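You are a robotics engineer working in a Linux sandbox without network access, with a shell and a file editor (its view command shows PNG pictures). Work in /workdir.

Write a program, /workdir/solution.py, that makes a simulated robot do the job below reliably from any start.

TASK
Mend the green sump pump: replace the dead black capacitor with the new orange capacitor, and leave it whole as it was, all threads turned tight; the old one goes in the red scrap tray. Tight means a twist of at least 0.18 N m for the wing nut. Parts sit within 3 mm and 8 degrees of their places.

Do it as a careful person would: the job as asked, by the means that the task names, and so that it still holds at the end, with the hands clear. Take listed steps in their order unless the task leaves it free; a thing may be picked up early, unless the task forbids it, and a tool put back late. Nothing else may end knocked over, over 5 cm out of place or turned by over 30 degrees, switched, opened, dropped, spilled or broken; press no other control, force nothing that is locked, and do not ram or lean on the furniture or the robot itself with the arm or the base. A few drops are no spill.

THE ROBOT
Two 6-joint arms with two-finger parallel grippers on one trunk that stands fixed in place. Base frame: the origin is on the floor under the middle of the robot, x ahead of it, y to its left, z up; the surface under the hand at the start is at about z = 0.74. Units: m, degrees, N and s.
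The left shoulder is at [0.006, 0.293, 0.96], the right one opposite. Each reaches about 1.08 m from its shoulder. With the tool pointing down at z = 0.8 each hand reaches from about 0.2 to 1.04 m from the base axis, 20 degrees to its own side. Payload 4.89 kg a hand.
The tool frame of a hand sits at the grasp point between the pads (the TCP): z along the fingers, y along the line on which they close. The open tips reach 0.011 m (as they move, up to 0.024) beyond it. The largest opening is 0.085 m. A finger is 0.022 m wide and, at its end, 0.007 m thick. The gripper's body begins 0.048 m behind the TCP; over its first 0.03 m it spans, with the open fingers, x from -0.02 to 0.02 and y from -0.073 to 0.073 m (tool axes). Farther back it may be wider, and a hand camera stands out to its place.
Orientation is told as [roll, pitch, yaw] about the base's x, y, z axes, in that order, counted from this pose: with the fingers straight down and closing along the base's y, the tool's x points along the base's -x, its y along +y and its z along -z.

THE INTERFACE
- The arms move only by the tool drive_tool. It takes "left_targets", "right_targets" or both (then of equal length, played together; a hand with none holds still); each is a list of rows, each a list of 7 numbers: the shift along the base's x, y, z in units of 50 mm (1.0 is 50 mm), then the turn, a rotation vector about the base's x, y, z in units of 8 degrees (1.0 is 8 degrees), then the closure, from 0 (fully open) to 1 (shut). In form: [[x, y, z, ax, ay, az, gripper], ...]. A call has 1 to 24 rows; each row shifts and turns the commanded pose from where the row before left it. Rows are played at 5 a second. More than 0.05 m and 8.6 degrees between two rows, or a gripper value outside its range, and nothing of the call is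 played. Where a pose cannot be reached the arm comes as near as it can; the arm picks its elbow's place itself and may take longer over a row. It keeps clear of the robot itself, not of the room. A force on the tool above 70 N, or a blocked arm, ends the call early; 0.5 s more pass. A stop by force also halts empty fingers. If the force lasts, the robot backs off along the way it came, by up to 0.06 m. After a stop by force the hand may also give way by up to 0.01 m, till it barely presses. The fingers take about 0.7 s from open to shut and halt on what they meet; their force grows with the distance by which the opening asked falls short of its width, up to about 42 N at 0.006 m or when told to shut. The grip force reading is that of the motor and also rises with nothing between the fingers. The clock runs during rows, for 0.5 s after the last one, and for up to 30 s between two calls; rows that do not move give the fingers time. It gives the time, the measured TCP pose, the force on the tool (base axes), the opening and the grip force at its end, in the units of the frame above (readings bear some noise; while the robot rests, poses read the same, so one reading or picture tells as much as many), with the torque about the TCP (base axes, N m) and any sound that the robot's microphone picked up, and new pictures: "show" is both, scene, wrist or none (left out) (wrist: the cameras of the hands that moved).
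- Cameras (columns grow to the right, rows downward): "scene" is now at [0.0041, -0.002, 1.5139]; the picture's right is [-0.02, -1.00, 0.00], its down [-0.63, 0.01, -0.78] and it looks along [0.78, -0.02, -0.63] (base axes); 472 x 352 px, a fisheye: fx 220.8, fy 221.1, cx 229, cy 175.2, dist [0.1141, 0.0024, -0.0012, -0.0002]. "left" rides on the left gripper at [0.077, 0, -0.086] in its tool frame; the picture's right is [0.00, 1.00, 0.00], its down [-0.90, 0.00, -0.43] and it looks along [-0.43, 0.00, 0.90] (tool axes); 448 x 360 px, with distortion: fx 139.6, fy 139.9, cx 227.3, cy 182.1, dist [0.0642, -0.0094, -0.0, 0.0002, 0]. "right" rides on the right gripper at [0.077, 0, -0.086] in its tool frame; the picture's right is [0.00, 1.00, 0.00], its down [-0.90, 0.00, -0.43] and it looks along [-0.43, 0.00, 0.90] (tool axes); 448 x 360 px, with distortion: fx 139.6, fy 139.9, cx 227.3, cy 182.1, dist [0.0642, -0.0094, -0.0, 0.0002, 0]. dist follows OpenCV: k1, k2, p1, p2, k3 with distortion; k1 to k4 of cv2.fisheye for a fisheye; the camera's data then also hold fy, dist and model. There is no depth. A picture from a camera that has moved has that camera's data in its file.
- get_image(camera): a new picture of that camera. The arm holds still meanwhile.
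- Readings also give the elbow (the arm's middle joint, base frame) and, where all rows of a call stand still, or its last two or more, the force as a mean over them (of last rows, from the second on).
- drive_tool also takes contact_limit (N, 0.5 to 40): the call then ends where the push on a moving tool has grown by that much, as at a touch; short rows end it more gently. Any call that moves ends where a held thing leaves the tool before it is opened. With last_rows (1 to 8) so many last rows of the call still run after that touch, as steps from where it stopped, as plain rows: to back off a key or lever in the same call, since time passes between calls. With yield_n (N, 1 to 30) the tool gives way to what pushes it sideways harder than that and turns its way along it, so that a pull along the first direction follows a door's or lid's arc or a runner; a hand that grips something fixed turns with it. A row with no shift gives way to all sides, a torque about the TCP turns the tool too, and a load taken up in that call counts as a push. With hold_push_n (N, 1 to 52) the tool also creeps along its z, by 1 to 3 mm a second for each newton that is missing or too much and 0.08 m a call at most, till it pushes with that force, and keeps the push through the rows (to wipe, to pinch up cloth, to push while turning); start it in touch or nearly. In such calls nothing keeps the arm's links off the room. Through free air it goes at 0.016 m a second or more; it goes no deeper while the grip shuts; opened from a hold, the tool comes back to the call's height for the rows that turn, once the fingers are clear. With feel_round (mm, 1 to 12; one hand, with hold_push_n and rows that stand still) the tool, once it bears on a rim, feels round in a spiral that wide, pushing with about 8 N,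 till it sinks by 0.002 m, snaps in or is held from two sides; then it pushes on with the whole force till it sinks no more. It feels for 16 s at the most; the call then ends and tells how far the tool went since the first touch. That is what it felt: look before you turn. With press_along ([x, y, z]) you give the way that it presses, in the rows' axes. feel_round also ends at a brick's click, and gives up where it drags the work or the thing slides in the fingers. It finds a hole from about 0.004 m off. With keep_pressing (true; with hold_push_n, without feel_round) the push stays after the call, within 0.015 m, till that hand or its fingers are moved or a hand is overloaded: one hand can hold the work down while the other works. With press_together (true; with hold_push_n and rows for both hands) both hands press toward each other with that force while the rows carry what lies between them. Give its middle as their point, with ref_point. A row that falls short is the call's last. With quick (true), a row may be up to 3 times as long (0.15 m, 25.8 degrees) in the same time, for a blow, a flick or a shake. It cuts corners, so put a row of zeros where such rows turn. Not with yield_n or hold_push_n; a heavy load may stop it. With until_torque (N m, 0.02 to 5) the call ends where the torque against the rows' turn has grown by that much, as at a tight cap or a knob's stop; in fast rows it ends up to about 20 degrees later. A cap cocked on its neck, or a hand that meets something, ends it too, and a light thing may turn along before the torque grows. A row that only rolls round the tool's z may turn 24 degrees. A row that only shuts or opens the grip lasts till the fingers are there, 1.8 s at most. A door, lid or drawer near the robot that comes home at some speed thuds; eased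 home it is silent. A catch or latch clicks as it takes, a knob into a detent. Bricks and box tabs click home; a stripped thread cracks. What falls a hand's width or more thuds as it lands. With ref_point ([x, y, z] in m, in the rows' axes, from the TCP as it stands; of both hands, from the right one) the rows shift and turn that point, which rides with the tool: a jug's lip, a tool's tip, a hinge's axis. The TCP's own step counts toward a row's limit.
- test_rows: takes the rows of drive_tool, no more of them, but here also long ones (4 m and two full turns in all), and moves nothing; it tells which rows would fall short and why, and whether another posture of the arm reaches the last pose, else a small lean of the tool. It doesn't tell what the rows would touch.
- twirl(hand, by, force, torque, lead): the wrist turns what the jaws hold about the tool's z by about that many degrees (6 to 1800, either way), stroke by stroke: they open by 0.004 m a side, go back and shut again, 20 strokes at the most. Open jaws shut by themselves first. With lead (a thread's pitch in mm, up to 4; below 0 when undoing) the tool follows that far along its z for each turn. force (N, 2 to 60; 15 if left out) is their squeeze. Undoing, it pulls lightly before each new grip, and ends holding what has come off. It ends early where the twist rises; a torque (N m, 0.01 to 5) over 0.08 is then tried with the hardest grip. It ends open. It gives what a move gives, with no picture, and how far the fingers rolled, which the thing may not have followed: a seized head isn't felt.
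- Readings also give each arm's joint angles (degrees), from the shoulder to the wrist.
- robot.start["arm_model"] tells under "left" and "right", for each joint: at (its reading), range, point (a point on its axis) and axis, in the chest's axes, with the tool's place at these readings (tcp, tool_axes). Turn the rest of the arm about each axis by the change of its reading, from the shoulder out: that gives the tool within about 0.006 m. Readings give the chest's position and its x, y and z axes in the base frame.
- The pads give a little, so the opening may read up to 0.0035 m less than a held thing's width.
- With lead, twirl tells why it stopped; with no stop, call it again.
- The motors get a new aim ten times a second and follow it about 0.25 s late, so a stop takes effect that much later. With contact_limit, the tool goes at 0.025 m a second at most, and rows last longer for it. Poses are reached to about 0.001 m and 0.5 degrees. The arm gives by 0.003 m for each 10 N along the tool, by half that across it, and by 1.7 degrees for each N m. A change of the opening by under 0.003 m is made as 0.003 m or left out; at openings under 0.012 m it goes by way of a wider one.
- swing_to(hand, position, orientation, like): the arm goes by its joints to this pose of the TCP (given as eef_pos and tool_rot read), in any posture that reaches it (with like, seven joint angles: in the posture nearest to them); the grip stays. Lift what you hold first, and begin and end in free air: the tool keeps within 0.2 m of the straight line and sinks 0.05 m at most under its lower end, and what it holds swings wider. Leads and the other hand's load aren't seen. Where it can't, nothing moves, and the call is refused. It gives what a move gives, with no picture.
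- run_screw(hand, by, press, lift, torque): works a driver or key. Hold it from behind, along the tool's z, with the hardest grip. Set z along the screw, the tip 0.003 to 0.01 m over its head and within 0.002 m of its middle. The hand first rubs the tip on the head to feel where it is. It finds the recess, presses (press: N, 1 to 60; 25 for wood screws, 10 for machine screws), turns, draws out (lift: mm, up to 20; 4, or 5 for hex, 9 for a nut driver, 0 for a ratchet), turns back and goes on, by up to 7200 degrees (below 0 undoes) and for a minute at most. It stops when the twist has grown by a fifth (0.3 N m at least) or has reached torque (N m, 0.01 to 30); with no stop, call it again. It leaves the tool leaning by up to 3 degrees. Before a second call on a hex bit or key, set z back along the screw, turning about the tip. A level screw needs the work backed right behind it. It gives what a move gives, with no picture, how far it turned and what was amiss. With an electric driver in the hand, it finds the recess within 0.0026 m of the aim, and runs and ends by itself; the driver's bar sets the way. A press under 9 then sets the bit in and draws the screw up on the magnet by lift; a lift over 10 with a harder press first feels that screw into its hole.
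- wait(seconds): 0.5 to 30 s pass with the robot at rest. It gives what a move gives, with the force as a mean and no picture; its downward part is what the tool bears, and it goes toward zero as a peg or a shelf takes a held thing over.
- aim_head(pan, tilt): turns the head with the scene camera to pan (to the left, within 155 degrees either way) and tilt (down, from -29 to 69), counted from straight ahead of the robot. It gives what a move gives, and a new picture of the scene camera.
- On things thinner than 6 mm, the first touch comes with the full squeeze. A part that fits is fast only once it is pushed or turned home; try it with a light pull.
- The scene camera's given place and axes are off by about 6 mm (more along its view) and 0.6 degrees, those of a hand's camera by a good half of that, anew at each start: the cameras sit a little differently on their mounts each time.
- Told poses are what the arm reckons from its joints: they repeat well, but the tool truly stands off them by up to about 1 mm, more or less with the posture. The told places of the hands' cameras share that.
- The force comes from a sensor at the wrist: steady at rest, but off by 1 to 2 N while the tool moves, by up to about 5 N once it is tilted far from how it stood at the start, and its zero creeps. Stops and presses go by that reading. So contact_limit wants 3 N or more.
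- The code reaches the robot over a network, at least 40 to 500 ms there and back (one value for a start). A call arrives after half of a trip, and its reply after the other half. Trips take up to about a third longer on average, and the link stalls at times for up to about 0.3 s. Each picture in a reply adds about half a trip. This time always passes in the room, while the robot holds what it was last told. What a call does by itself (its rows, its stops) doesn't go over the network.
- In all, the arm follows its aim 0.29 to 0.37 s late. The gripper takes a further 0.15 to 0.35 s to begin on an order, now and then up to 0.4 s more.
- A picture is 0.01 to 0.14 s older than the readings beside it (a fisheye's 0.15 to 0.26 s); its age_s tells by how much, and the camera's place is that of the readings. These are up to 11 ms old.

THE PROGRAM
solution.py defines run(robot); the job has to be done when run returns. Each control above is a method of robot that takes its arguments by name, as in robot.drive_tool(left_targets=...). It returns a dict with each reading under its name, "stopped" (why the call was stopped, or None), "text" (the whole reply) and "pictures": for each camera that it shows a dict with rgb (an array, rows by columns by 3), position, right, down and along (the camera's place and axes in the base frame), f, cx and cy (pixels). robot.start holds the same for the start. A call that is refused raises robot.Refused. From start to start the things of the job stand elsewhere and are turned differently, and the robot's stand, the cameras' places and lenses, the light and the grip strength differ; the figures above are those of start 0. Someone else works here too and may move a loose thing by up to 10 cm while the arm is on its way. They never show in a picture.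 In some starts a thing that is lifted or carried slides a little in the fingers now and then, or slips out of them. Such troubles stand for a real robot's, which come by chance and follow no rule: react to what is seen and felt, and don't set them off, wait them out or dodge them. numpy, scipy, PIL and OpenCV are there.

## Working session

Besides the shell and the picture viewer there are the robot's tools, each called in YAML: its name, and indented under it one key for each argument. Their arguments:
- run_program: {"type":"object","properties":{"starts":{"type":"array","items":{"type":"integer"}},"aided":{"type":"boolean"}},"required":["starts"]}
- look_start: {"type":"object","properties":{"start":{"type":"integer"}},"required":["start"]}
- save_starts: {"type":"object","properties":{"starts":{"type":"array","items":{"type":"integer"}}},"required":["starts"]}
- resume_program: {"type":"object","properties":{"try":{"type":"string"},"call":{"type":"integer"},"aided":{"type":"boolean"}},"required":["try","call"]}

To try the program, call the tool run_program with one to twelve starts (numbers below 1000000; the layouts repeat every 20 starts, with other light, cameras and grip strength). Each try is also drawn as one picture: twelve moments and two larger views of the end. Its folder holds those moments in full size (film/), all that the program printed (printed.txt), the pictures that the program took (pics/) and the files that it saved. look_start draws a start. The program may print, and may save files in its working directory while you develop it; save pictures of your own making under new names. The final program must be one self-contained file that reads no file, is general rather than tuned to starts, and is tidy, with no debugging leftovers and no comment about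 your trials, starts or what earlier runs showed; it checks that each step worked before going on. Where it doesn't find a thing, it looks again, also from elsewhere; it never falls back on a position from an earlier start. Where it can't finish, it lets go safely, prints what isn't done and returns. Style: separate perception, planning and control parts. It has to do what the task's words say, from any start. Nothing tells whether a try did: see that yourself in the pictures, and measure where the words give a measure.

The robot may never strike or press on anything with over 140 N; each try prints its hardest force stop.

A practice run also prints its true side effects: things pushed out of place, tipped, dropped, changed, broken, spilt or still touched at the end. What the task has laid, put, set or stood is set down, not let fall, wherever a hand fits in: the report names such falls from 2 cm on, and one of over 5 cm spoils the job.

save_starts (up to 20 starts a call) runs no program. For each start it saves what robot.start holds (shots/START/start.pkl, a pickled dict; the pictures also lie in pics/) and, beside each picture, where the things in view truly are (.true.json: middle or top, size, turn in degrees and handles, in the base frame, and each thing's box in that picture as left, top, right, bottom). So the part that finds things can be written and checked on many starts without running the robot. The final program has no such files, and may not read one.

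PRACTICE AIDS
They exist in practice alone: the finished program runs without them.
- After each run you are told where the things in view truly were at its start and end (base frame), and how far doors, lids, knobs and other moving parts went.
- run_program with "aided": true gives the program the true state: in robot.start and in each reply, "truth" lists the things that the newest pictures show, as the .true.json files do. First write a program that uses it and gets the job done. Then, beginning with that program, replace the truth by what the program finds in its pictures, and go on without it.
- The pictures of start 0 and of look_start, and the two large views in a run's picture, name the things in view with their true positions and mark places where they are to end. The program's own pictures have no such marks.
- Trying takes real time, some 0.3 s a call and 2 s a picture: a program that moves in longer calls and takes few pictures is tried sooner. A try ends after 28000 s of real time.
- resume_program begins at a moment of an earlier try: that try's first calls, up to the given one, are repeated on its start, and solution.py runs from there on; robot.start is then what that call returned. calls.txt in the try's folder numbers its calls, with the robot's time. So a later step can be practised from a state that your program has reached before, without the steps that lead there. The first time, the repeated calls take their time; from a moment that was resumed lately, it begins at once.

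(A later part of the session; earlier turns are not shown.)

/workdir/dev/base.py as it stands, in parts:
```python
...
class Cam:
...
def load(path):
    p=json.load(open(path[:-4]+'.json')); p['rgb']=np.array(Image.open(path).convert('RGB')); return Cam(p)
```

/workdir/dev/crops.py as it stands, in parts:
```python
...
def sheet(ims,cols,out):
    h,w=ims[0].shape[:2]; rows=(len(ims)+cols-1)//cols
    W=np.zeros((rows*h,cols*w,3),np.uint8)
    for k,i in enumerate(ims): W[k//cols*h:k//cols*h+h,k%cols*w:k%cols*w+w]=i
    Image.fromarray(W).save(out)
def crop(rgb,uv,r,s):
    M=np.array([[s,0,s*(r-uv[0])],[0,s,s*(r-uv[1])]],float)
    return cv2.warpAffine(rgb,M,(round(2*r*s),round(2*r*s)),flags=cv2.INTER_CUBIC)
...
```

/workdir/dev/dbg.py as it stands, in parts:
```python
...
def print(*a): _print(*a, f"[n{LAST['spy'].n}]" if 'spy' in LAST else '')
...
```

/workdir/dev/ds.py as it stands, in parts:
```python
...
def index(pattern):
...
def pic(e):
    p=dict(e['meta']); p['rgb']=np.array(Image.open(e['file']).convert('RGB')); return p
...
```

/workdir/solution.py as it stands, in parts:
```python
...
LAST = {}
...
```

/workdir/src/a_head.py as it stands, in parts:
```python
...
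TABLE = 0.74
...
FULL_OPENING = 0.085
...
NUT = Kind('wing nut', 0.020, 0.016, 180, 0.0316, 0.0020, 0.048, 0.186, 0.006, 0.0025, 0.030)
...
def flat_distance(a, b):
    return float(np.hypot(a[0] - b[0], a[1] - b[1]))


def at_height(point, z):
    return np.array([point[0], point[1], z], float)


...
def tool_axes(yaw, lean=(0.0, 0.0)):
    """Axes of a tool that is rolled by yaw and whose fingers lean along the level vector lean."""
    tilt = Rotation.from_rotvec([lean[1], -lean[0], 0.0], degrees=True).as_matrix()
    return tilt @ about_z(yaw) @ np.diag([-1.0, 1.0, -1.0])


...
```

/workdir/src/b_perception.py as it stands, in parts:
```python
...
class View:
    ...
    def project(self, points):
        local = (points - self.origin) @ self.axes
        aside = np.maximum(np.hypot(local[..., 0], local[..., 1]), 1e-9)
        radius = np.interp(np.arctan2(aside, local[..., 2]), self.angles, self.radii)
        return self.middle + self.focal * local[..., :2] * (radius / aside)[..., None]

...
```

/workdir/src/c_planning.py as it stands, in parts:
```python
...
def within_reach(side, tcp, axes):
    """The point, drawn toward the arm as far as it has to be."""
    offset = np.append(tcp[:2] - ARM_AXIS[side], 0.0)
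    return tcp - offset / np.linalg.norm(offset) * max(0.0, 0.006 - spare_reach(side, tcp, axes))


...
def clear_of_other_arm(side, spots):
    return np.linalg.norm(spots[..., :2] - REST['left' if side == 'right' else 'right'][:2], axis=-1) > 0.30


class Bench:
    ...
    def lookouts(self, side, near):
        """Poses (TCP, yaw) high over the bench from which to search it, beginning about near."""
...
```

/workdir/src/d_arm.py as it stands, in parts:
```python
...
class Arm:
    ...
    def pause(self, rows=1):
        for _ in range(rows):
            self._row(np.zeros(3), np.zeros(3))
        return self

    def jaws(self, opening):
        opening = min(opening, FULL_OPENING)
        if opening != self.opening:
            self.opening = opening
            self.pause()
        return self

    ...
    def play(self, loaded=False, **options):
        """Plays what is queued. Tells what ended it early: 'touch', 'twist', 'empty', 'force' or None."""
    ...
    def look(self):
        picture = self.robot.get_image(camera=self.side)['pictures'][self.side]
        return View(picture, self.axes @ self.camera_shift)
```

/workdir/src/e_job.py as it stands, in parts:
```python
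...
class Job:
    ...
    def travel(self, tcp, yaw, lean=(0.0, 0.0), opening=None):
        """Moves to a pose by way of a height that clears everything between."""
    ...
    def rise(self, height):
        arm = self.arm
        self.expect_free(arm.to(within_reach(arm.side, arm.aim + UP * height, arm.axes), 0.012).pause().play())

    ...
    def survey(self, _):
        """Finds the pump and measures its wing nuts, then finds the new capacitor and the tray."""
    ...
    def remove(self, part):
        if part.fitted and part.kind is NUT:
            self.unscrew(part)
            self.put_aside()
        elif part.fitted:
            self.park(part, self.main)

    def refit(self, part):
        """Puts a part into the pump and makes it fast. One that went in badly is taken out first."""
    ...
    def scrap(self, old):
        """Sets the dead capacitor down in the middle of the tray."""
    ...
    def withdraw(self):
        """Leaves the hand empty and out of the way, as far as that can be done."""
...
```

```bash
cd /workdir && cat dev/dbg.py dev/show.py dev/ds.py dev/crops.py dev/per.py dev/slides.py dev/acc.py; ls runs | tail -32; ls runs/023_start48 runs/023_start48/pics | head -40
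```

```text
# ---------------- dev-only logging wrapper
import inspect, pickle, traceback, time
class Spy:
    def __init__(s, robot):
        s._r=robot; s.start=robot.start; s.Refused=robot.Refused; s.log=[]; s.n=0
        LAST['truth']=robot.start.get('truth',[])
    def __getattr__(s, name):
        f=getattr(s._r,name)
        def call(**kw):
            tags=[]; fr=inspect.currentframe().f_back; part=None
            while fr and fr.f_code.co_name not in ('run','_run'):
                tags.append(fr.f_code.co_name); p=fr.f_locals.get('part') or fr.f_locals.get('nut') or fr.f_locals.get('old')
                if part is None and isinstance(p,Part): part=(p.kind.name,None if p.pos is None else p.pos.copy(),p.yaw,p.fitted,p.tilt)
                fr=fr.f_back
            s.n+=1
            res=f(**kw)
            LAST['truth']=res.get('truth',[])
            e={k:v for k,v in res.items() if k!='pictures'}
            e['pics']={c:{k:v for k,v in p.items() if k!='rgb'} for c,p in (res.get('pictures') or {}).items()}
            e.update(n=s.n,fn=name,kw=kw,tags=tags[::-1],part=part)
            job=LAST.get('job')
            if job and job.load: e['load']=(job.load.part.kind.name,job.load.offset.copy())
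            s.log.append(e)
            return res
        return call
_print=print
def print(*a): _print(*a, f"[n{LAST['spy'].n}]" if 'spy' in LAST else '')
_run=run
_init=Job.__init__
def _spy_init(self,robot):
    _init(self,robot); LAST['job']=self
Job.__init__=_spy_init
def run(robot):
    spy=LAST['spy']=Spy(robot); t0=time.process_time()
    try: _run(spy)
    except Exception: traceback.print_exc()
    finally:
        pickle.dump(spy.log,open('log.pkl','wb'))
        print('calls',spy.n,'t',max(e.get('t',0) for e in spy.log),'cpu',round(time.process_time()-t0,1))
import sys,pickle,numpy as np,glob
def rd(run): return pickle.load(open(f'/workdir/runs/{run}/log.pkl','rb'))
def line(e,names=()):
    h='left' if 'left_targets' in e['kw'] or e['kw'].get('camera')=='left' else 'right'
    s=f"{e['n']:3d} {'/'.join(t for t in e['tags'] if t not in ('play','<lambda>'))[-34:]:34s}"
    if h+'_eef_pos' in e:
        f=lambda k,d=1,m=1:' '.join(f'{x*m:.{d}f}' for x in e[h+'_'+k])
        s+=f" {h[0]} t{e['t']:.0f} p[{f('eef_pos',1,1000)}] r[{f('tool_rot')}] F[{f('ft_force')}] T[{f('torque',2)}] w{e[h+'_width']*1000:.1f} g{e[h+'_finger_force']:.0f}"
        st=e['stopped'] or ''
        if st: s+=' STOP '+st.replace('stopped in row','r').replace('the force on the tool changed by as much as was asked','touch').split(';')[0][:50]
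        s+=''.join(' '+l for l in e['text'].split('\n') if 'heard' in l or 'reach' in l)[:120]
    for t in e.get('truth',[]):
        if any(n in t['name'] for n in names): s+=f" | {t['name'][-9:]} {t.get('centre',t.get('top'))} {t['yaw']} {t.get('tilt')}"
    return s
if __name__=='__main__':
    L=rd(sys.argv[1]); a,b=int(sys.argv[2]),int(sys.argv[3])
    for e in L:
        if a<=e['n']<=b: print(line(e,sys.argv[4:]))
import sys,glob,pickle,json,numpy as np,os
from PIL import Image
def index(pattern):
    out=[]
    for d in sorted(glob.glob(f'/workdir/runs/{pattern}')):
        if not os.path.exists(d+'/log.pkl'): continue
        L=pickle.load(open(d+'/log.pkl','rb')); last={}
        files=[f for f in sorted(glob.glob(d+'/pics/*.png'),key=lambda f:int(os.path.basename(f).split('_')[0])) if not os.path.basename(f).startswith('000')]; k=-1
        for e in L:
            for c,p in e['pics'].items():
                k+=1; f=files[k] if k<len(files) else ''
                if f.endswith(c+'.png'):
                    out.append(dict(run=os.path.basename(d),n=e['n'],cam=c,file=f,meta=p,tag='/'.join(t for t in e['tags'] if t not in('look','<lambda>','persist')),part=e['part'],truth=e.get('truth',[]),load=e.get('load'),
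                        pos=last.get(c+'_eef_pos'),rot=last.get(c+'_tool_rot'),width=last.get(c+'_width')))
            if 'left_eef_pos' in e: last=e
    return out
def pic(e):
    p=dict(e['meta']); p['rgb']=np.array(Image.open(e['file']).convert('RGB')); return p
if __name__=='__main__':
    from collections import Counter
    D=index(sys.argv[1])
    for k,v in sorted(Counter((e['tag'],e['part'] and (e['part'][0],e['part'][3])) for e in D).items(),key=str): print(v,k)
import sys; sys.path.insert(0,'/workdir/dev')
from ds import *
from base import Cam
import cv2
def sheet(ims,cols,out):
    h,w=ims[0].shape[:2]; rows=(len(ims)+cols-1)//cols
    W=np.zeros((rows*h,cols*w,3),np.uint8)
    for k,i in enumerate(ims): W[k//cols*h:k//cols*h+h,k%cols*w:k%cols*w+w]=i
    Image.fromarray(W).save(out)
def crop(rgb,uv,r,s):
    M=np.array([[s,0,s*(r-uv[0])],[0,s,s*(r-uv[1])]],float)
    return cv2.warpAffine(rgb,M,(round(2*r*s),round(2*r*s)),flags=cv2.INTER_CUBIC)
if __name__=='__main__':
    pat,tag,kind,fit,r,s,cols,step=sys.argv[1:9]
    D=[e for e in index(pat) if e['tag'].endswith(tag) and e['part'] and kind in e['part'][0] and str(bool(e['part'][3]))[0]==fit][::int(step)]
    ims=[]
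    for e in D[:int(sys.argv[9])]:
        p=pic(e); c=Cam(p); im=crop(p['rgb'],c.project(e['part'][1]+[0,0,0.01]),int(r),float(s))
        cv2.putText(im,e['run'].replace('_start','.')+f":{e['n']}",(2,12),0,0.4,(255,255,255),1); ims.append(im)
    sheet(ims,int(cols),'/workdir/tmp/m1.png'); print(len(D))
import sys,time; sys.path.insert(0,'/workdir/dev')
from crops import *
from base import rpy2R
exec(open('/workdir/src/a_head.py').read()); exec(open('/workdir/src/b_perception.py').read())
KINDS={k.name:k for k in (NUT,COVER,BAR,CAP,OLD,NEW,TRAY)}
NAMES = {'wing nut':'wing nut','cover':'cover','clamp bar':'bar','cushion cap':'cushion','dead capacitor':'black','new capacitor':'orange','scrap tray':'tray'}
def things(truth, kind):
    out=[]
    for t in truth:
        if NAMES[kind.name] in t['name']:
            if 'top' in t: p=np.array([*t['top'][:2],TABLE])
            elif kind is COVER: p=np.array([*t['handles'][0][:2],t['foot_top_z'][0]])
            else: p=np.array([*t['centre'][:2],t['foot_top_z'][0]])
            out.append((p,t['yaw']+(180 if kind is COVER else 90 if kind is NUT else 0),t.get('tilt',0)))
    return out
def overlay(p,v,kind,s,r,size=180,text='',colour=None):
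    uv=v.project(s.pos+attitude(s.yaw,s.tilt)@[0,0,kind.height/2]); sc=size/2/r
    base=p['rgb'] if colour is None else np.dstack([(v.colour(colour)*255).astype(np.uint8)]*3)
    im=crop(base,uv,r,sc)
    for n,piece in SHAPES[kind]:
        q=(v.project(s.pos+piece@attitude(s.yaw,s.tilt).T)-uv+r)*sc
        cv2.polylines(im,[cv2.convexHull(np.rint(q*16).astype(np.int32))],True,(0,255,0),1,cv2.LINE_AA,4)
    cv2.putText(im,text,(2,12),0,0.4,(255,255,0),1)
    return im
import sys,glob,os,pickle,numpy as np
sys.path.insert(0,'/workdir/dev')
from base import rpy2R
NAMES = {'wing nut':'wing nut','cover':'cover','clamp bar':'bar','cushion cap':'cushion','dead capacitor':'black','new capacitor':'orange'}
for d in sorted(glob.glob('/workdir/runs/'+sys.argv[1])):
    if not os.path.exists(d+'/log.pkl'): continue
    L=pickle.load(open(d+'/log.pkl','rb')); ref=None; prev=None
    for e in L:
        if 'load' not in e: ref=None; continue
        h='left' if 'left_targets' in e['kw'] else 'right' if 'right_targets' in e['kw'] else None
        if not h: continue
        p=np.array(e[h+'_eef_pos']); R=rpy2R(e[h+'_tool_rot'])
        c=[t for t in e.get('truth',[]) if NAMES[e['load'][0]] in t['name'] and 'centre' in t]
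        if not c: continue
        t=min(c,key=lambda t:np.linalg.norm(np.array(t['centre'])-p)); o=R.T@(np.array(t['centre'])-p)*1000
        if ref is None: ref=(o,t['tilt']); continue
        if np.abs(o-ref[0]).max()>1.9 or abs(t['tilt']-ref[1])>4:
            print(os.path.basename(d),e['n'],f"t{e['t']:.0f}",'/'.join(x for x in e['tags'] if x not in('play','<lambda>','persist')),e['load'][0],np.round(o-ref[0],1),'tilt',ref[1],t['tilt'],'w',e[h+'_width'],'g',e[h+'_finger_force'],'z',round(p[2],3),(e['stopped'] or '')[-30:]); ref=(o,t['tilt'])
import sys; sys.path.insert(0,'/workdir/dev')
from per import *
import glob,os
for d in sorted(glob.glob('/workdir/runs/'+sys.argv[1])):
    L=pickle.load(open(d+'/log.pkl','rb')); out=[]; prev=None; C=None
    for e in L:
        T=things(e.get('truth',[]),COVER)
        if C is None and T: C=T[0][0]
        if not e['part']: prev=e; continue
        kind=KINDS[e['part'][0]]; T=things(e.get('truth',[]),kind)
        if T and e['tags'][-3:]==['grip','lower','play'] and not e['part'][3]:
            t=min(T,key=lambda t:flat_distance(t[0],e['part'][1])); x=(e['part'][1]-t[0])*1000
            out.append(f"{kind.name[:3]}({x[0]:.1f},{x[1]:.1f})")
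        if T and 'feel_in' in e['tags'] and 'feel_in' not in prev['tags']:
            h='left' if 'left_targets' in e['kw'] else 'right'
            T=things(prev['truth'],kind) or T; t=min(T,key=lambda t:flat_distance(t[0],e[h+'_eef_pos']))
            homes=[C+0.068*unit(120*k) for k in range(3)] if kind is NUT else [C]
            x=(t[0]-min(homes,key=lambda q:flat_distance(q,t[0])))*1000
            out.append(f">({x[0]:.0f},{x[1]:.0f})")
        prev=e
    print(d.split('/')[-1],' '.join(out))
020_start12
020_start3
021_start20
021_start21
021_start22
021_start23
021_start24
021_start25
021_start27
021_start28
021_start29
021_start30
021_start31
021_start33
022_start40
022_start41
022_start42
022_start45
022_start52
022_start59
023_start43
023_start44
023_start46
023_start47
023_start48
023_start49
023_start50
023_start51
023_start53
023_start60
023_start65
023_start79
runs/023_start48:
calls.txt
film
film.png
log.pkl
pics
printed.txt
solution.py

runs/023_start48/pics:
000_left.json
000_left.png
000_right.json
000_right.png
000_scene.json
000_scene.png
003_scene.json
003_scene.png
005_right.json
005_right.png
008_right.json
008_right.png
010_right.json
010_right.png
013_right.json
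013_right.png
015_right.json
015_right.png
018_right.json
018_right.png
020_right.json
020_right.png
023_right.json
023_right.png
060_right.json
060_right.png
062_right.json
062_right.png
065_right.json
065_right.png
```

```bash
cd /workdir && cat runs/023_start48/printed.txt | head -60; echo ------; cat runs/023_start60/printed.txt | head -60
```

```text
Trouble: the wing nut left the fingers. [n41]
Trouble: the dead capacitor left the fingers. [n152]
Trouble: the fingers met something above the dead capacitor. [n166]
Trouble: the fingers met something above the dead capacitor. [n177]
Trouble: the dead capacitor is not where it was. [n185]
Trouble: the fingers met something above the dead capacitor. [n200]
Trouble: the fingers met something above the dead capacitor. [n211]
Trouble: the dead capacitor is not where it was. [n219]
Stopped: the trouble keeps coming back. Not done: put the dead capacitor in the tray; fit the new capacitor; fit the cushion cap; fit the clamp bar; fit the cover; fit and tighten wing nut 1; fit and tighten wing nut 2; fit and tighten wing nut 3; check that the dead capacitor is in the tray. [n219]
calls 222 t 562.4 cpu 11.6 [n222]
------
Trouble: the cushion cap left the fingers. [n141]
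Trouble: the clamp bar did not go in. [n289]
Trouble: the clamp bar did not go in. [n350]
Trouble: the clamp bar did not go in. [n415]
Trouble: the clamp bar did not go in. [n476]
Trouble: the clamp bar did not go in. [n534]
Trouble: the clamp bar did not go in. [n587]
Trouble: the clamp bar did not go in. [n642]
Stopped: the trouble keeps coming back. Not done: fit the clamp bar; fit the cover; fit and tighten wing nut 1; fit and tighten wing nut 2; fit and tighten wing nut 3; check that the dead capacitor is in the tray. [n642]
calls 653 t 1253.7 cpu 9.4 [n653]
```

```bash
cd /workdir && python3 dev/show.py 023_start48 144 156 black; echo; python3 dev/show.py 023_start48 37 43 "wing nut 1" ; echo; python3 dev/show.py 023_start60 135 144 cushion; python3 - <<'E'
import pickle
L=pickle.load(open('runs/023_start48/log.pkl','rb'))
for n in (41,152):
    e=L[n-1]; print(e['stopped']); print(len(e['kw'].get('right_targets',e['kw'].get('left_targets'))))
print(L[151]['text'])
E
```

```text
144 rsist/remove/park/set_down/release r t402 p[574.4 59.5 764.2] r[-0.2 0.0 -89.9] F[0.4 -0.5 -0.2] T[0.06 0.04 0.00] w60.5 g0
145 /remove/park/set_down/release/rise r t404 p[574.5 59.6 795.7] r[-0.2 0.0 -89.9] F[0.6 -0.8 -0.9] T[0.10 0.08 -0.03] w60.5 g0
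146 st/remove/park/set_down/sight/look
147 rsist/scrap/fetch/take/grip/travel r t408 p[745.2 -30.8 954.6] r[-0.1 0.1 -90.4] F[0.2 0.0 -0.3] T[0.00 0.00 -0.01] w60.5 g0
148 persist/scrap/fetch/take/grip      r t409 p[745.1 -30.7 954.7] r[0.4 0.1 -90.3] F[0.1 -0.2 -0.4] T[0.02 0.01 -0.02] w50.5 g0
149 ersist/scrap/fetch/take/grip/lower r t413 p[745.2 -30.7 905.6] r[0.4 0.1 -90.3] F[0.7 -0.1 0.4] T[0.02 0.07 0.01] w50.5 g0
150 persist/scrap/fetch/take/grip      r t414 p[745.2 -30.6 905.8] r[0.4 0.1 -90.4] F[0.6 -0.1 0.2] T[-0.02 0.05 0.00] w30.1 g37
151 persist/scrap/lift                 r t418 p[744.8 -30.6 995.1] r[0.4 0.1 -90.4] F[0.3 0.0 -1.2] T[-0.03 0.04 -0.01] w30.1 g36
152 persist/scrap/carry/travel         r t421 p[638.3 187.4 996.5] r[0.0 0.0 -75.2] F[0.4 -1.1 -1.0] T[0.13 0.03 -0.01] w10.5 g2 STOP r 13 (right hand): the held thing left the tool heard: thud, thud
153 persist/recover/free_hand          r t422 p[638.6 187.6 996.5] r[0.0 -0.1 -75.1] F[0.1 0.0 -0.8] T[0.00 -0.01 -0.01] w40.0 g0
154 persist/recover/free_hand/rise     r t424 p[638.0 187.8 1036.7] r[0.0 -0.1 -75.1] F[0.7 -0.6 -1.6] T[0.07 0.09 -0.01] w40.0 g0
155 persist/recover/search/travel      r t428 p[578.1 77.4 1050.1] r[0.1 -0.1 0.1] F[0.7 0.5 -0.7] T[-0.07 0.08 -0.01] w85.3 g0
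156 persist/recover/search/look        | capacitor [0.688, -0.103, 0.755] -177.0 90

 37 persist/remove/unscrew/grip/lower  r t105 p[812.6 -30.3 951.8] r[0.2 0.1 19.7] F[1.0 0.3 0.0] T[-0.03 0.12 0.00] w48.4 g0
 38 persist/remove/unscrew/grip        r t107 p[812.6 -30.3 952.0] r[0.2 0.1 19.7] F[0.9 0.2 0.0] T[-0.03 0.10 0.00] w31.9 g37
 39 persist/remove/unscrew             r t109 p[812.5 -30.4 960.3] r[0.2 0.1 19.7] F[0.7 -0.2 -0.7] T[0.03 0.09 -0.02] w31.9 g36
 40 persist/remove/unscrew/lift        r t111 p[812.2 -31.0 990.5] r[0.2 0.1 19.7] F[0.6 -0.5 -1.3] T[0.05 0.05 -0.02] w31.9 g37
 41 ve/put_aside/set_down/carry/travel r t115 p[544.2 -80.4 962.0] r[0.2 0.2 19.7] F[0.9 -0.1 0.4] T[0.02 0.10 0.00] w0.0 g30 STOP r 17 (right hand): the held thing left the tool heard: thud
 42 persist/recover/free_hand          r t116 p[544.2 -80.4 962.1] r[0.2 0.1 19.7] F[0.6 -0.2 0.4] T[0.01 0.08 0.00] w40.0 g0
 43 persist/recover/free_hand/rise     r t118 p[544.5 -80.4 1001.8] r[0.2 0.1 19.7] F[0.5 0.1 -0.7] T[-0.02 0.05 -0.03] w40.0 g0

135 st/remove/park/set_down/sight/look
136 rsist/remove/park/take/grip/travel r t388 p[844.7 -129.7 957.1] r[-0.1 -0.1 -89.6] F[0.1 -0.1 0.4] T[0.01 0.01 0.03] w33.6 g0
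137 persist/remove/park/take/grip      r t390 p[844.7 -129.6 957.2] r[0.0 -0.1 -89.6] F[0.5 0.0 0.4] T[0.00 0.05 0.01] w59.6 g0
138 ersist/remove/park/take/grip/lower r t393 p[845.1 -129.6 926.2] r[-0.1 -0.1 -89.6] F[0.1 0.1 0.2] T[-0.01 -0.01 0.02] w59.6 g0
139 persist/remove/park/take/grip      r t394 p[845.1 -129.6 926.3] r[-0.1 -0.1 -89.6] F[-0.1 0.0 0.3] T[0.00 -0.02 0.02] w38.9 g12
140 persist/remove/park/lift           r t397 p[845.1 -129.1 970.3] r[0.0 0.0 -89.6] F[0.5 -0.8 -0.6] T[0.11 0.05 0.00] w38.9 g12
141 /remove/park/set_down/carry/travel r t401 p[574.9 -169.9 903.4] r[-0.2 -0.1 -89.6] F[0.2 0.2 0.0] T[-0.06 0.01 0.03] w35.7 g0 STOP r 19 (right hand): the held thing left the tool heard: thud
142 persist/recover/free_hand          r t402 p[574.9 -169.9 903.7] r[-0.1 0.0 -89.6] F[0.3 0.3 -0.6] T[-0.05 0.01 0.02] w43.7 g0
143 persist/recover/free_hand/rise     r t404 p[575.0 -170.2 943.6] r[0.0 0.0 -89.6] F[0.0 -0.6 0.6] T[0.08 -0.04 -0.01] w43.7 g0
144 persist/recover/search/travel      r t408 p[554.4 -169.7 1049.7] r[0.1 0.2 0.1] F[-0.1 0.3 -1.0] T[-0.05 -0.03 0.00] w85.3 g0
stopped in row 17 (right hand): the held thing left the tool; the commanded pose is now the measured one
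24
stopped in row 13 (right hand): the held thing left the tool; the commanded pose is now the measured one
21
t: 420.6
left_eef_pos: [0.3597, 0.3096, 1.1697]
left_tool_rot: [0.1, -0.1, -0.1]
left_ft_force: [0.5, 0.3, 0.7]
left_torque: [-0.04, 0.1, -0.01]
left_width: 0.0853
left_finger_force: 0.0
left_joint angles: [-4.5, -27.3, 0.0, 106.5, 79.2, 90.1, -4.6]
left_elbow: [-0.134, 0.398, 1.3378]
right_eef_pos: [0.6383, 0.1874, 0.9965]
right_tool_rot: [0.0, 0.0, -75.2]
right_ft_force: [0.4, -1.1, -1.0]
right_torque: [0.13, 0.03, -0.01]
right_width: 0.0105
right_finger_force: 1.7
right_joint angles: [37.2, 52.4, 0.0, 34.9, 87.2, 90.0, 112.4]
right_elbow: [0.324, -0.2111, 1.2198]
right joints allow a turn about the tool's z of: [60.0, -280.0]
chest position: [-0.0001, -0.0001, 0.9601]
chest axes: [[1.0, -0.0001, -0.0001], [0.0001, 1.0, 0.0001], [0.0001, -0.0001, 1.0]]
head pan, tilt: [-0.1, 47.9]
heard: thud, thud
stopped in row 13 (right hand): the held thing left the tool; the commanded pose is now the measured one
```

View /workdir/runs/023_start48/film.png

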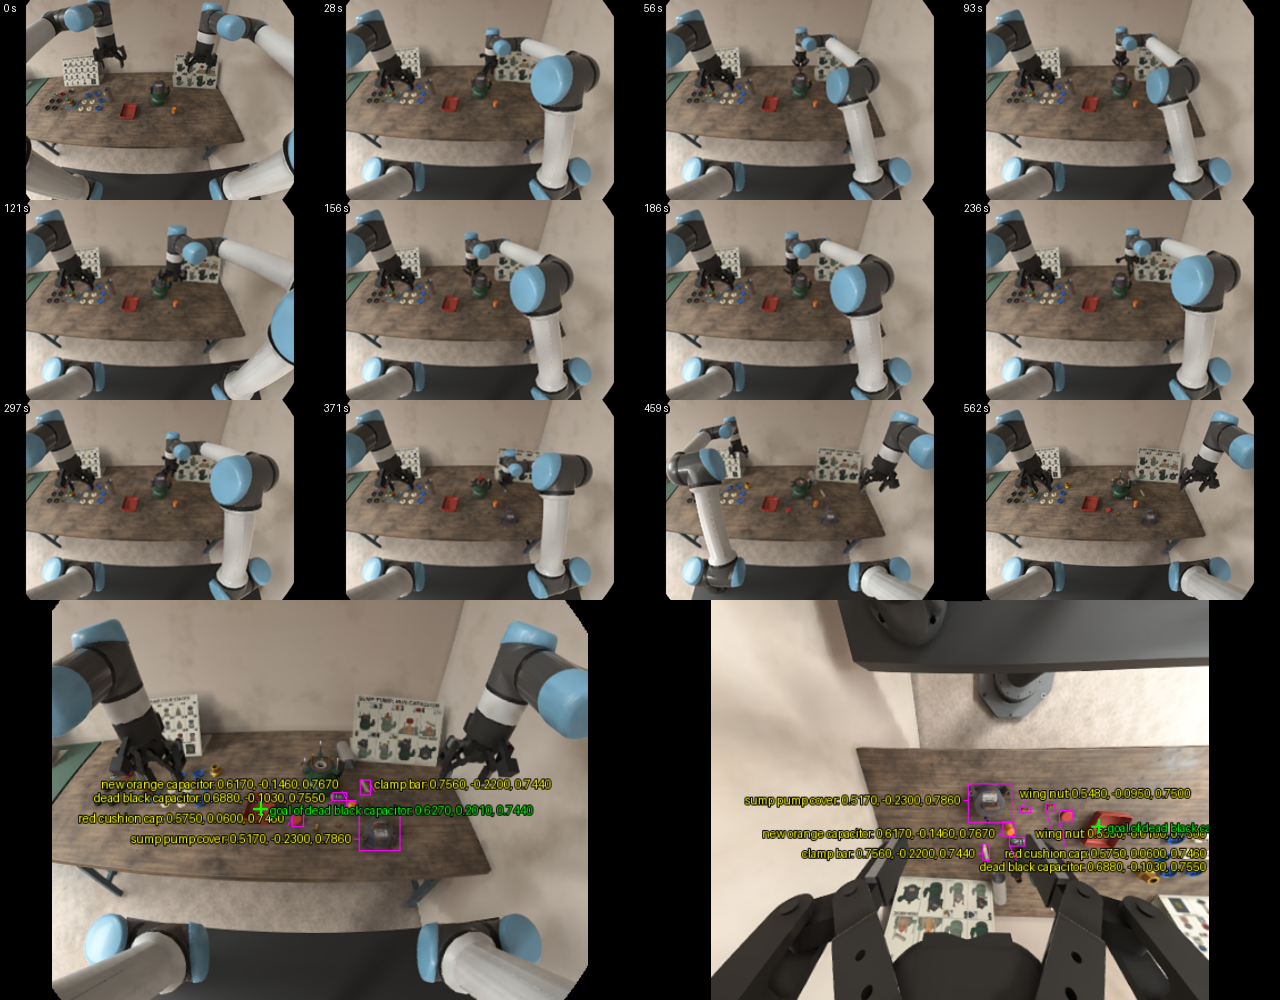

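```bash
cd /workdir && python3 - <<'E'
import sys; sys.path.insert(0,'dev')
from crops import *
D=index('023_start48')
for e in D[-22:]: print(e['n'],e['cam'],e['tag'],e['pos'],e['rot'])
D2=index('023_start60')
sel=[e for e in D if e['n']>=156][:3]
ims=[]
for e in sel:
    p=pic(e); c=Cam(p); ims.append(crop(p['rgb'],c.project(np.array([0.70,-0.07,0.78])),50,4))
sel=[e for e in D2 if 'load_sag' in e['tag']][1:6:2]
for e in sel:
    p=pic(e); c=Cam(p); ims.append(crop(p['rgb'],c.project(np.array([0.845,-0.13,0.88])),80,2.5))
sheet(ims,3,'tmp/m1.png')
E
```

```text
146 right remove/park/set_down/sight [0.5745, 0.0596, 0.7957] [-0.2, 0.0, -89.9]
156 right recover/search [0.5781, 0.0774, 1.0501] [0.1, -0.1, 0.1]
158 right recover/search [0.7094, 0.1297, 1.05] [0.1, -0.1, 0.1]
161 left scrap/fetch/take/measure [0.7529, 0.3555, 0.854] [0.1, 0.0, -34.0]
163 left scrap/fetch/take/measure [0.8461, 0.4269, 0.8539] [0.2, -0.1, 57.9]
170 left recover/search [0.8361, 0.4236, 1.0499] [0.1, -0.1, -0.4]
172 left recover/search [0.7957, 0.5341, 1.0496] [0.1, -0.1, -0.4]
174 left scrap/fetch/take/measure [0.851, 0.4245, 0.8537] [0.2, -0.2, -83.6]
181 left recover/search [0.8292, 0.423, 1.0501] [0.1, -0.1, 0.0]
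183 left recover/search [0.7894, 0.5335, 1.05] [-0.3, -0.1, -0.1]
185 left scrap/fetch/take/measure [0.7621, 0.4681, 0.8537] [0.0, -0.3, -57.4]
189 left recover/search [0.742, 0.4681, 1.0502] [0.1, -0.3, -0.1]
191 left recover/search [0.7025, 0.5782, 1.0503] [-0.1, 0.1, -0.2]
193 left scrap/fetch/take/measure [0.7612, 0.4647, 0.8538] [-0.2, 0.1, 117.8]
195 left scrap/fetch/take/measure [0.7611, 0.4647, 0.8538] [0.1, -0.1, -62.1]
197 left scrap/fetch/take/measure [0.8559, 0.4263, 0.8533] [0.1, 0.0, 87.5]
204 left recover/search [0.8371, 0.4254, 1.0501] [0.0, 0.0, 0.2]
206 left recover/search [0.7974, 0.5357, 1.0497] [0.0, 0.0, 0.2]
208 left scrap/fetch/take/measure [0.8516, 0.4251, 0.8534] [0.1, -0.1, -79.4]
215 left recover/search [0.8306, 0.4227, 1.0499] [-0.2, 0.2, 0.1]
217 left recover/search [0.7906, 0.5325, 1.0497] [-0.2, 0.2, 0.1]
219 left scrap/fetch/take/measure [0.7635, 0.4666, 0.8533] [-0.3, 0.3, -39.7]
```

View /workdir/tmp/m1.png

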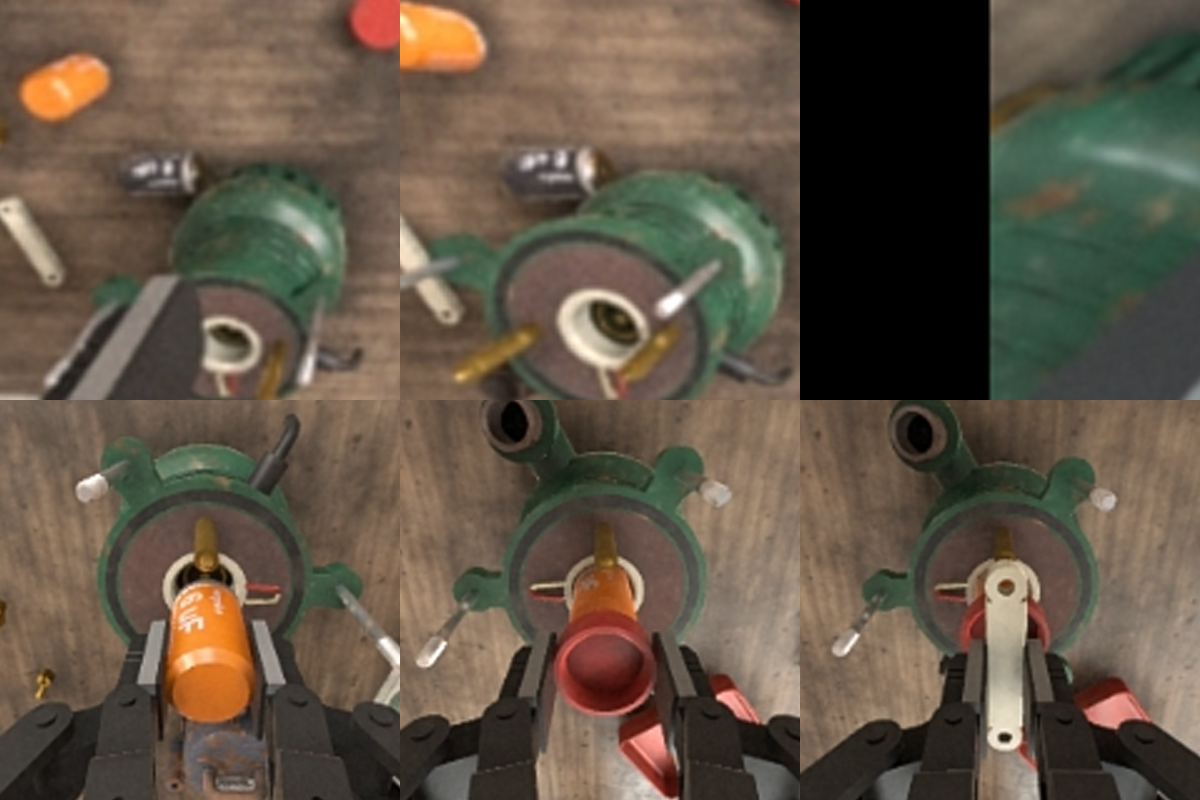

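```bash
cd /workdir && cat > dev/inject.py <<'E'


# ---------------- dev-only: practice drops, to exercise the recovery
import zlib
def truth_of(part, truth):
    key={'wing nut':'wing nut','cover':'cover','clamp bar':'bar','cushion cap':'cushion','dead capacitor':'black','new capacitor':'orange'}[part.kind.name]
    return [t for t in truth if key in t['name']]
class Dropper:
    def __init__(s, robot, wanted):
        s._r=robot; s.start=robot.start; s.Refused=robot.Refused
        s.rng=np.random.default_rng(zlib.crc32(np.asarray(robot.start['pictures']['scene']['rgb']).tobytes())+CONFIG.get('seed',0))
        s.wanted=wanted; s.load=None; s.left=None; s.count={}
    def __getattr__(s, name): return getattr(s._r,name)
    def drive_tool(s, **kw):
        job=LAST['job']; load=job.load
        key=[k for k in kw if k.endswith('_targets')][0]; rows=kw[key]
        tags=[]; fr=inspect.currentframe().f_back
        while fr: tags.append(fr.f_code.co_name); fr=fr.f_back
        if load is not s.load:
            s.load=load; s.left=None
            if load:
                k=s.count[load.part]=s.count.get(load.part,0)+1
                if s.wanted(s,job,load.part,k,tags): s.left=int(s.rng.integers(*CONFIG.get('rows',(0,16))))
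        if load and s.left is not None and 'carry' in tags:
            moving=[i for i,r in enumerate(rows) if np.abs(r[:6]).max()>0.01]
            if s.left<len(moving) or len(rows)<24:
                k=moving[s.left%len(moving)]; s.left=None
                g=1-min(0.085,load.part.kind.width+0.014)/0.085
                rows=[r if i<k else r[:6]+[g] for i,r in enumerate((rows+[[0]*6+[g]]*4)[:min(24,k+4)])]
                res=s._r.drive_tool(**{key:rows})
                res=s._r.drive_tool(**{key:[[0]*6+[kw[key][0][6]]]*2})
                res['stopped']='stopped in row 1: the held thing left the tool'
                print('DROP',load.part.kind.name)
                return res
            s.left-=len(moving)
        return s._r.drive_tool(**kw)
E
cat > dev/lab.py <<'E'
CONFIG={}
def lab(robot):
    job=Job(robot); job.survey(None); C=job.bench.centre
    def study(part):
        arm=job.arm; job.load=None; arm.jaws(0.06).pause().play(); job.rise(0.04)
        T=[]
        for tcp,yaw in job.bench.lookouts(arm.side,C-(0.1,0,0))[:3]:
            job.travel(tcp,yaw,opening=FULL_OPENING); arm.look()
            T=[t for t in truth_of(part,LAST['truth']) if part.kind is not NUT or all(o is part or flat_distance(o.pos,t['centre'])>0.006 for o in job.nuts)] or T
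        if not T: print('LOST',part.kind.name); part.pos=np.array([2,2,.74]); part.fitted=False; return
        t=T[0]; p=np.array(t['centre']); print('AT',part.kind.name,np.round(p-C,3).tolist(),'r',round(flat_distance(p,C),3),'yaw',t['yaw'],'tilt',t['tilt'])
        part.pos=at_height(p,t['foot_top_z'][0]); part.fitted=False
        if p[2]<TABLE-0.02: part.pos=np.array([2,2,.74]); return
        for dx,dy,yaw in ((-0.03,0,0),(0,0.04,100),(0.0,-0.03,-120)):
            near=flat_distance(p,C)<0.17
            tcp=within_reach(arm.side,at_height(p+(dx,dy,0),TABLE+(0.235 if near else 0.11)),tool_axes(0.0))
            if p[0]<C[0]+0.05 and abs(p[1]-C[1])<0.3 and clear_of_other_arm(arm.side,tcp):
                job.travel(tcp,yaw); arm.look()
        return p[2]>TABLE+0.1
    for part in (*job.nuts,job.cover,job.bar,job.cap,job.old,job.new):
        try:
            if part is job.old: job.scrap(part)
            elif part is job.new: job.refit(part)
            else: job.remove(part)
        except Mishap as m:
            if 'left the' not in str(m): print(m); break
            if study(part) and part.kind is not NUT: break
    job.withdraw()
_run=lambda spy: lab(spy)
_outer=run
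def run(robot): _outer(Dropper(robot,lambda *a: True))
E
cat > dev/mk.sh <<'E'
#!/bin/bash
cd /workdir
S="src/a_head.py src/b_perception.py src/c_planning.py src/d_arm.py src/e_job.py"
case $1 in
 dev) cat $S > solution.py; echo "LAST = {}" >> solution.py; cat dev/dbg.py >> solution.py;;
 drop) cat $S > solution.py; echo "LAST = {}" >> solution.py; cat dev/dbg.py dev/inject.py $2 >> solution.py;;
 final) cat $S > solution.py;;
esac
python3 -c "import solution" && echo built
E
dev/mk.sh drop dev/lab.py
```

```text
built
```

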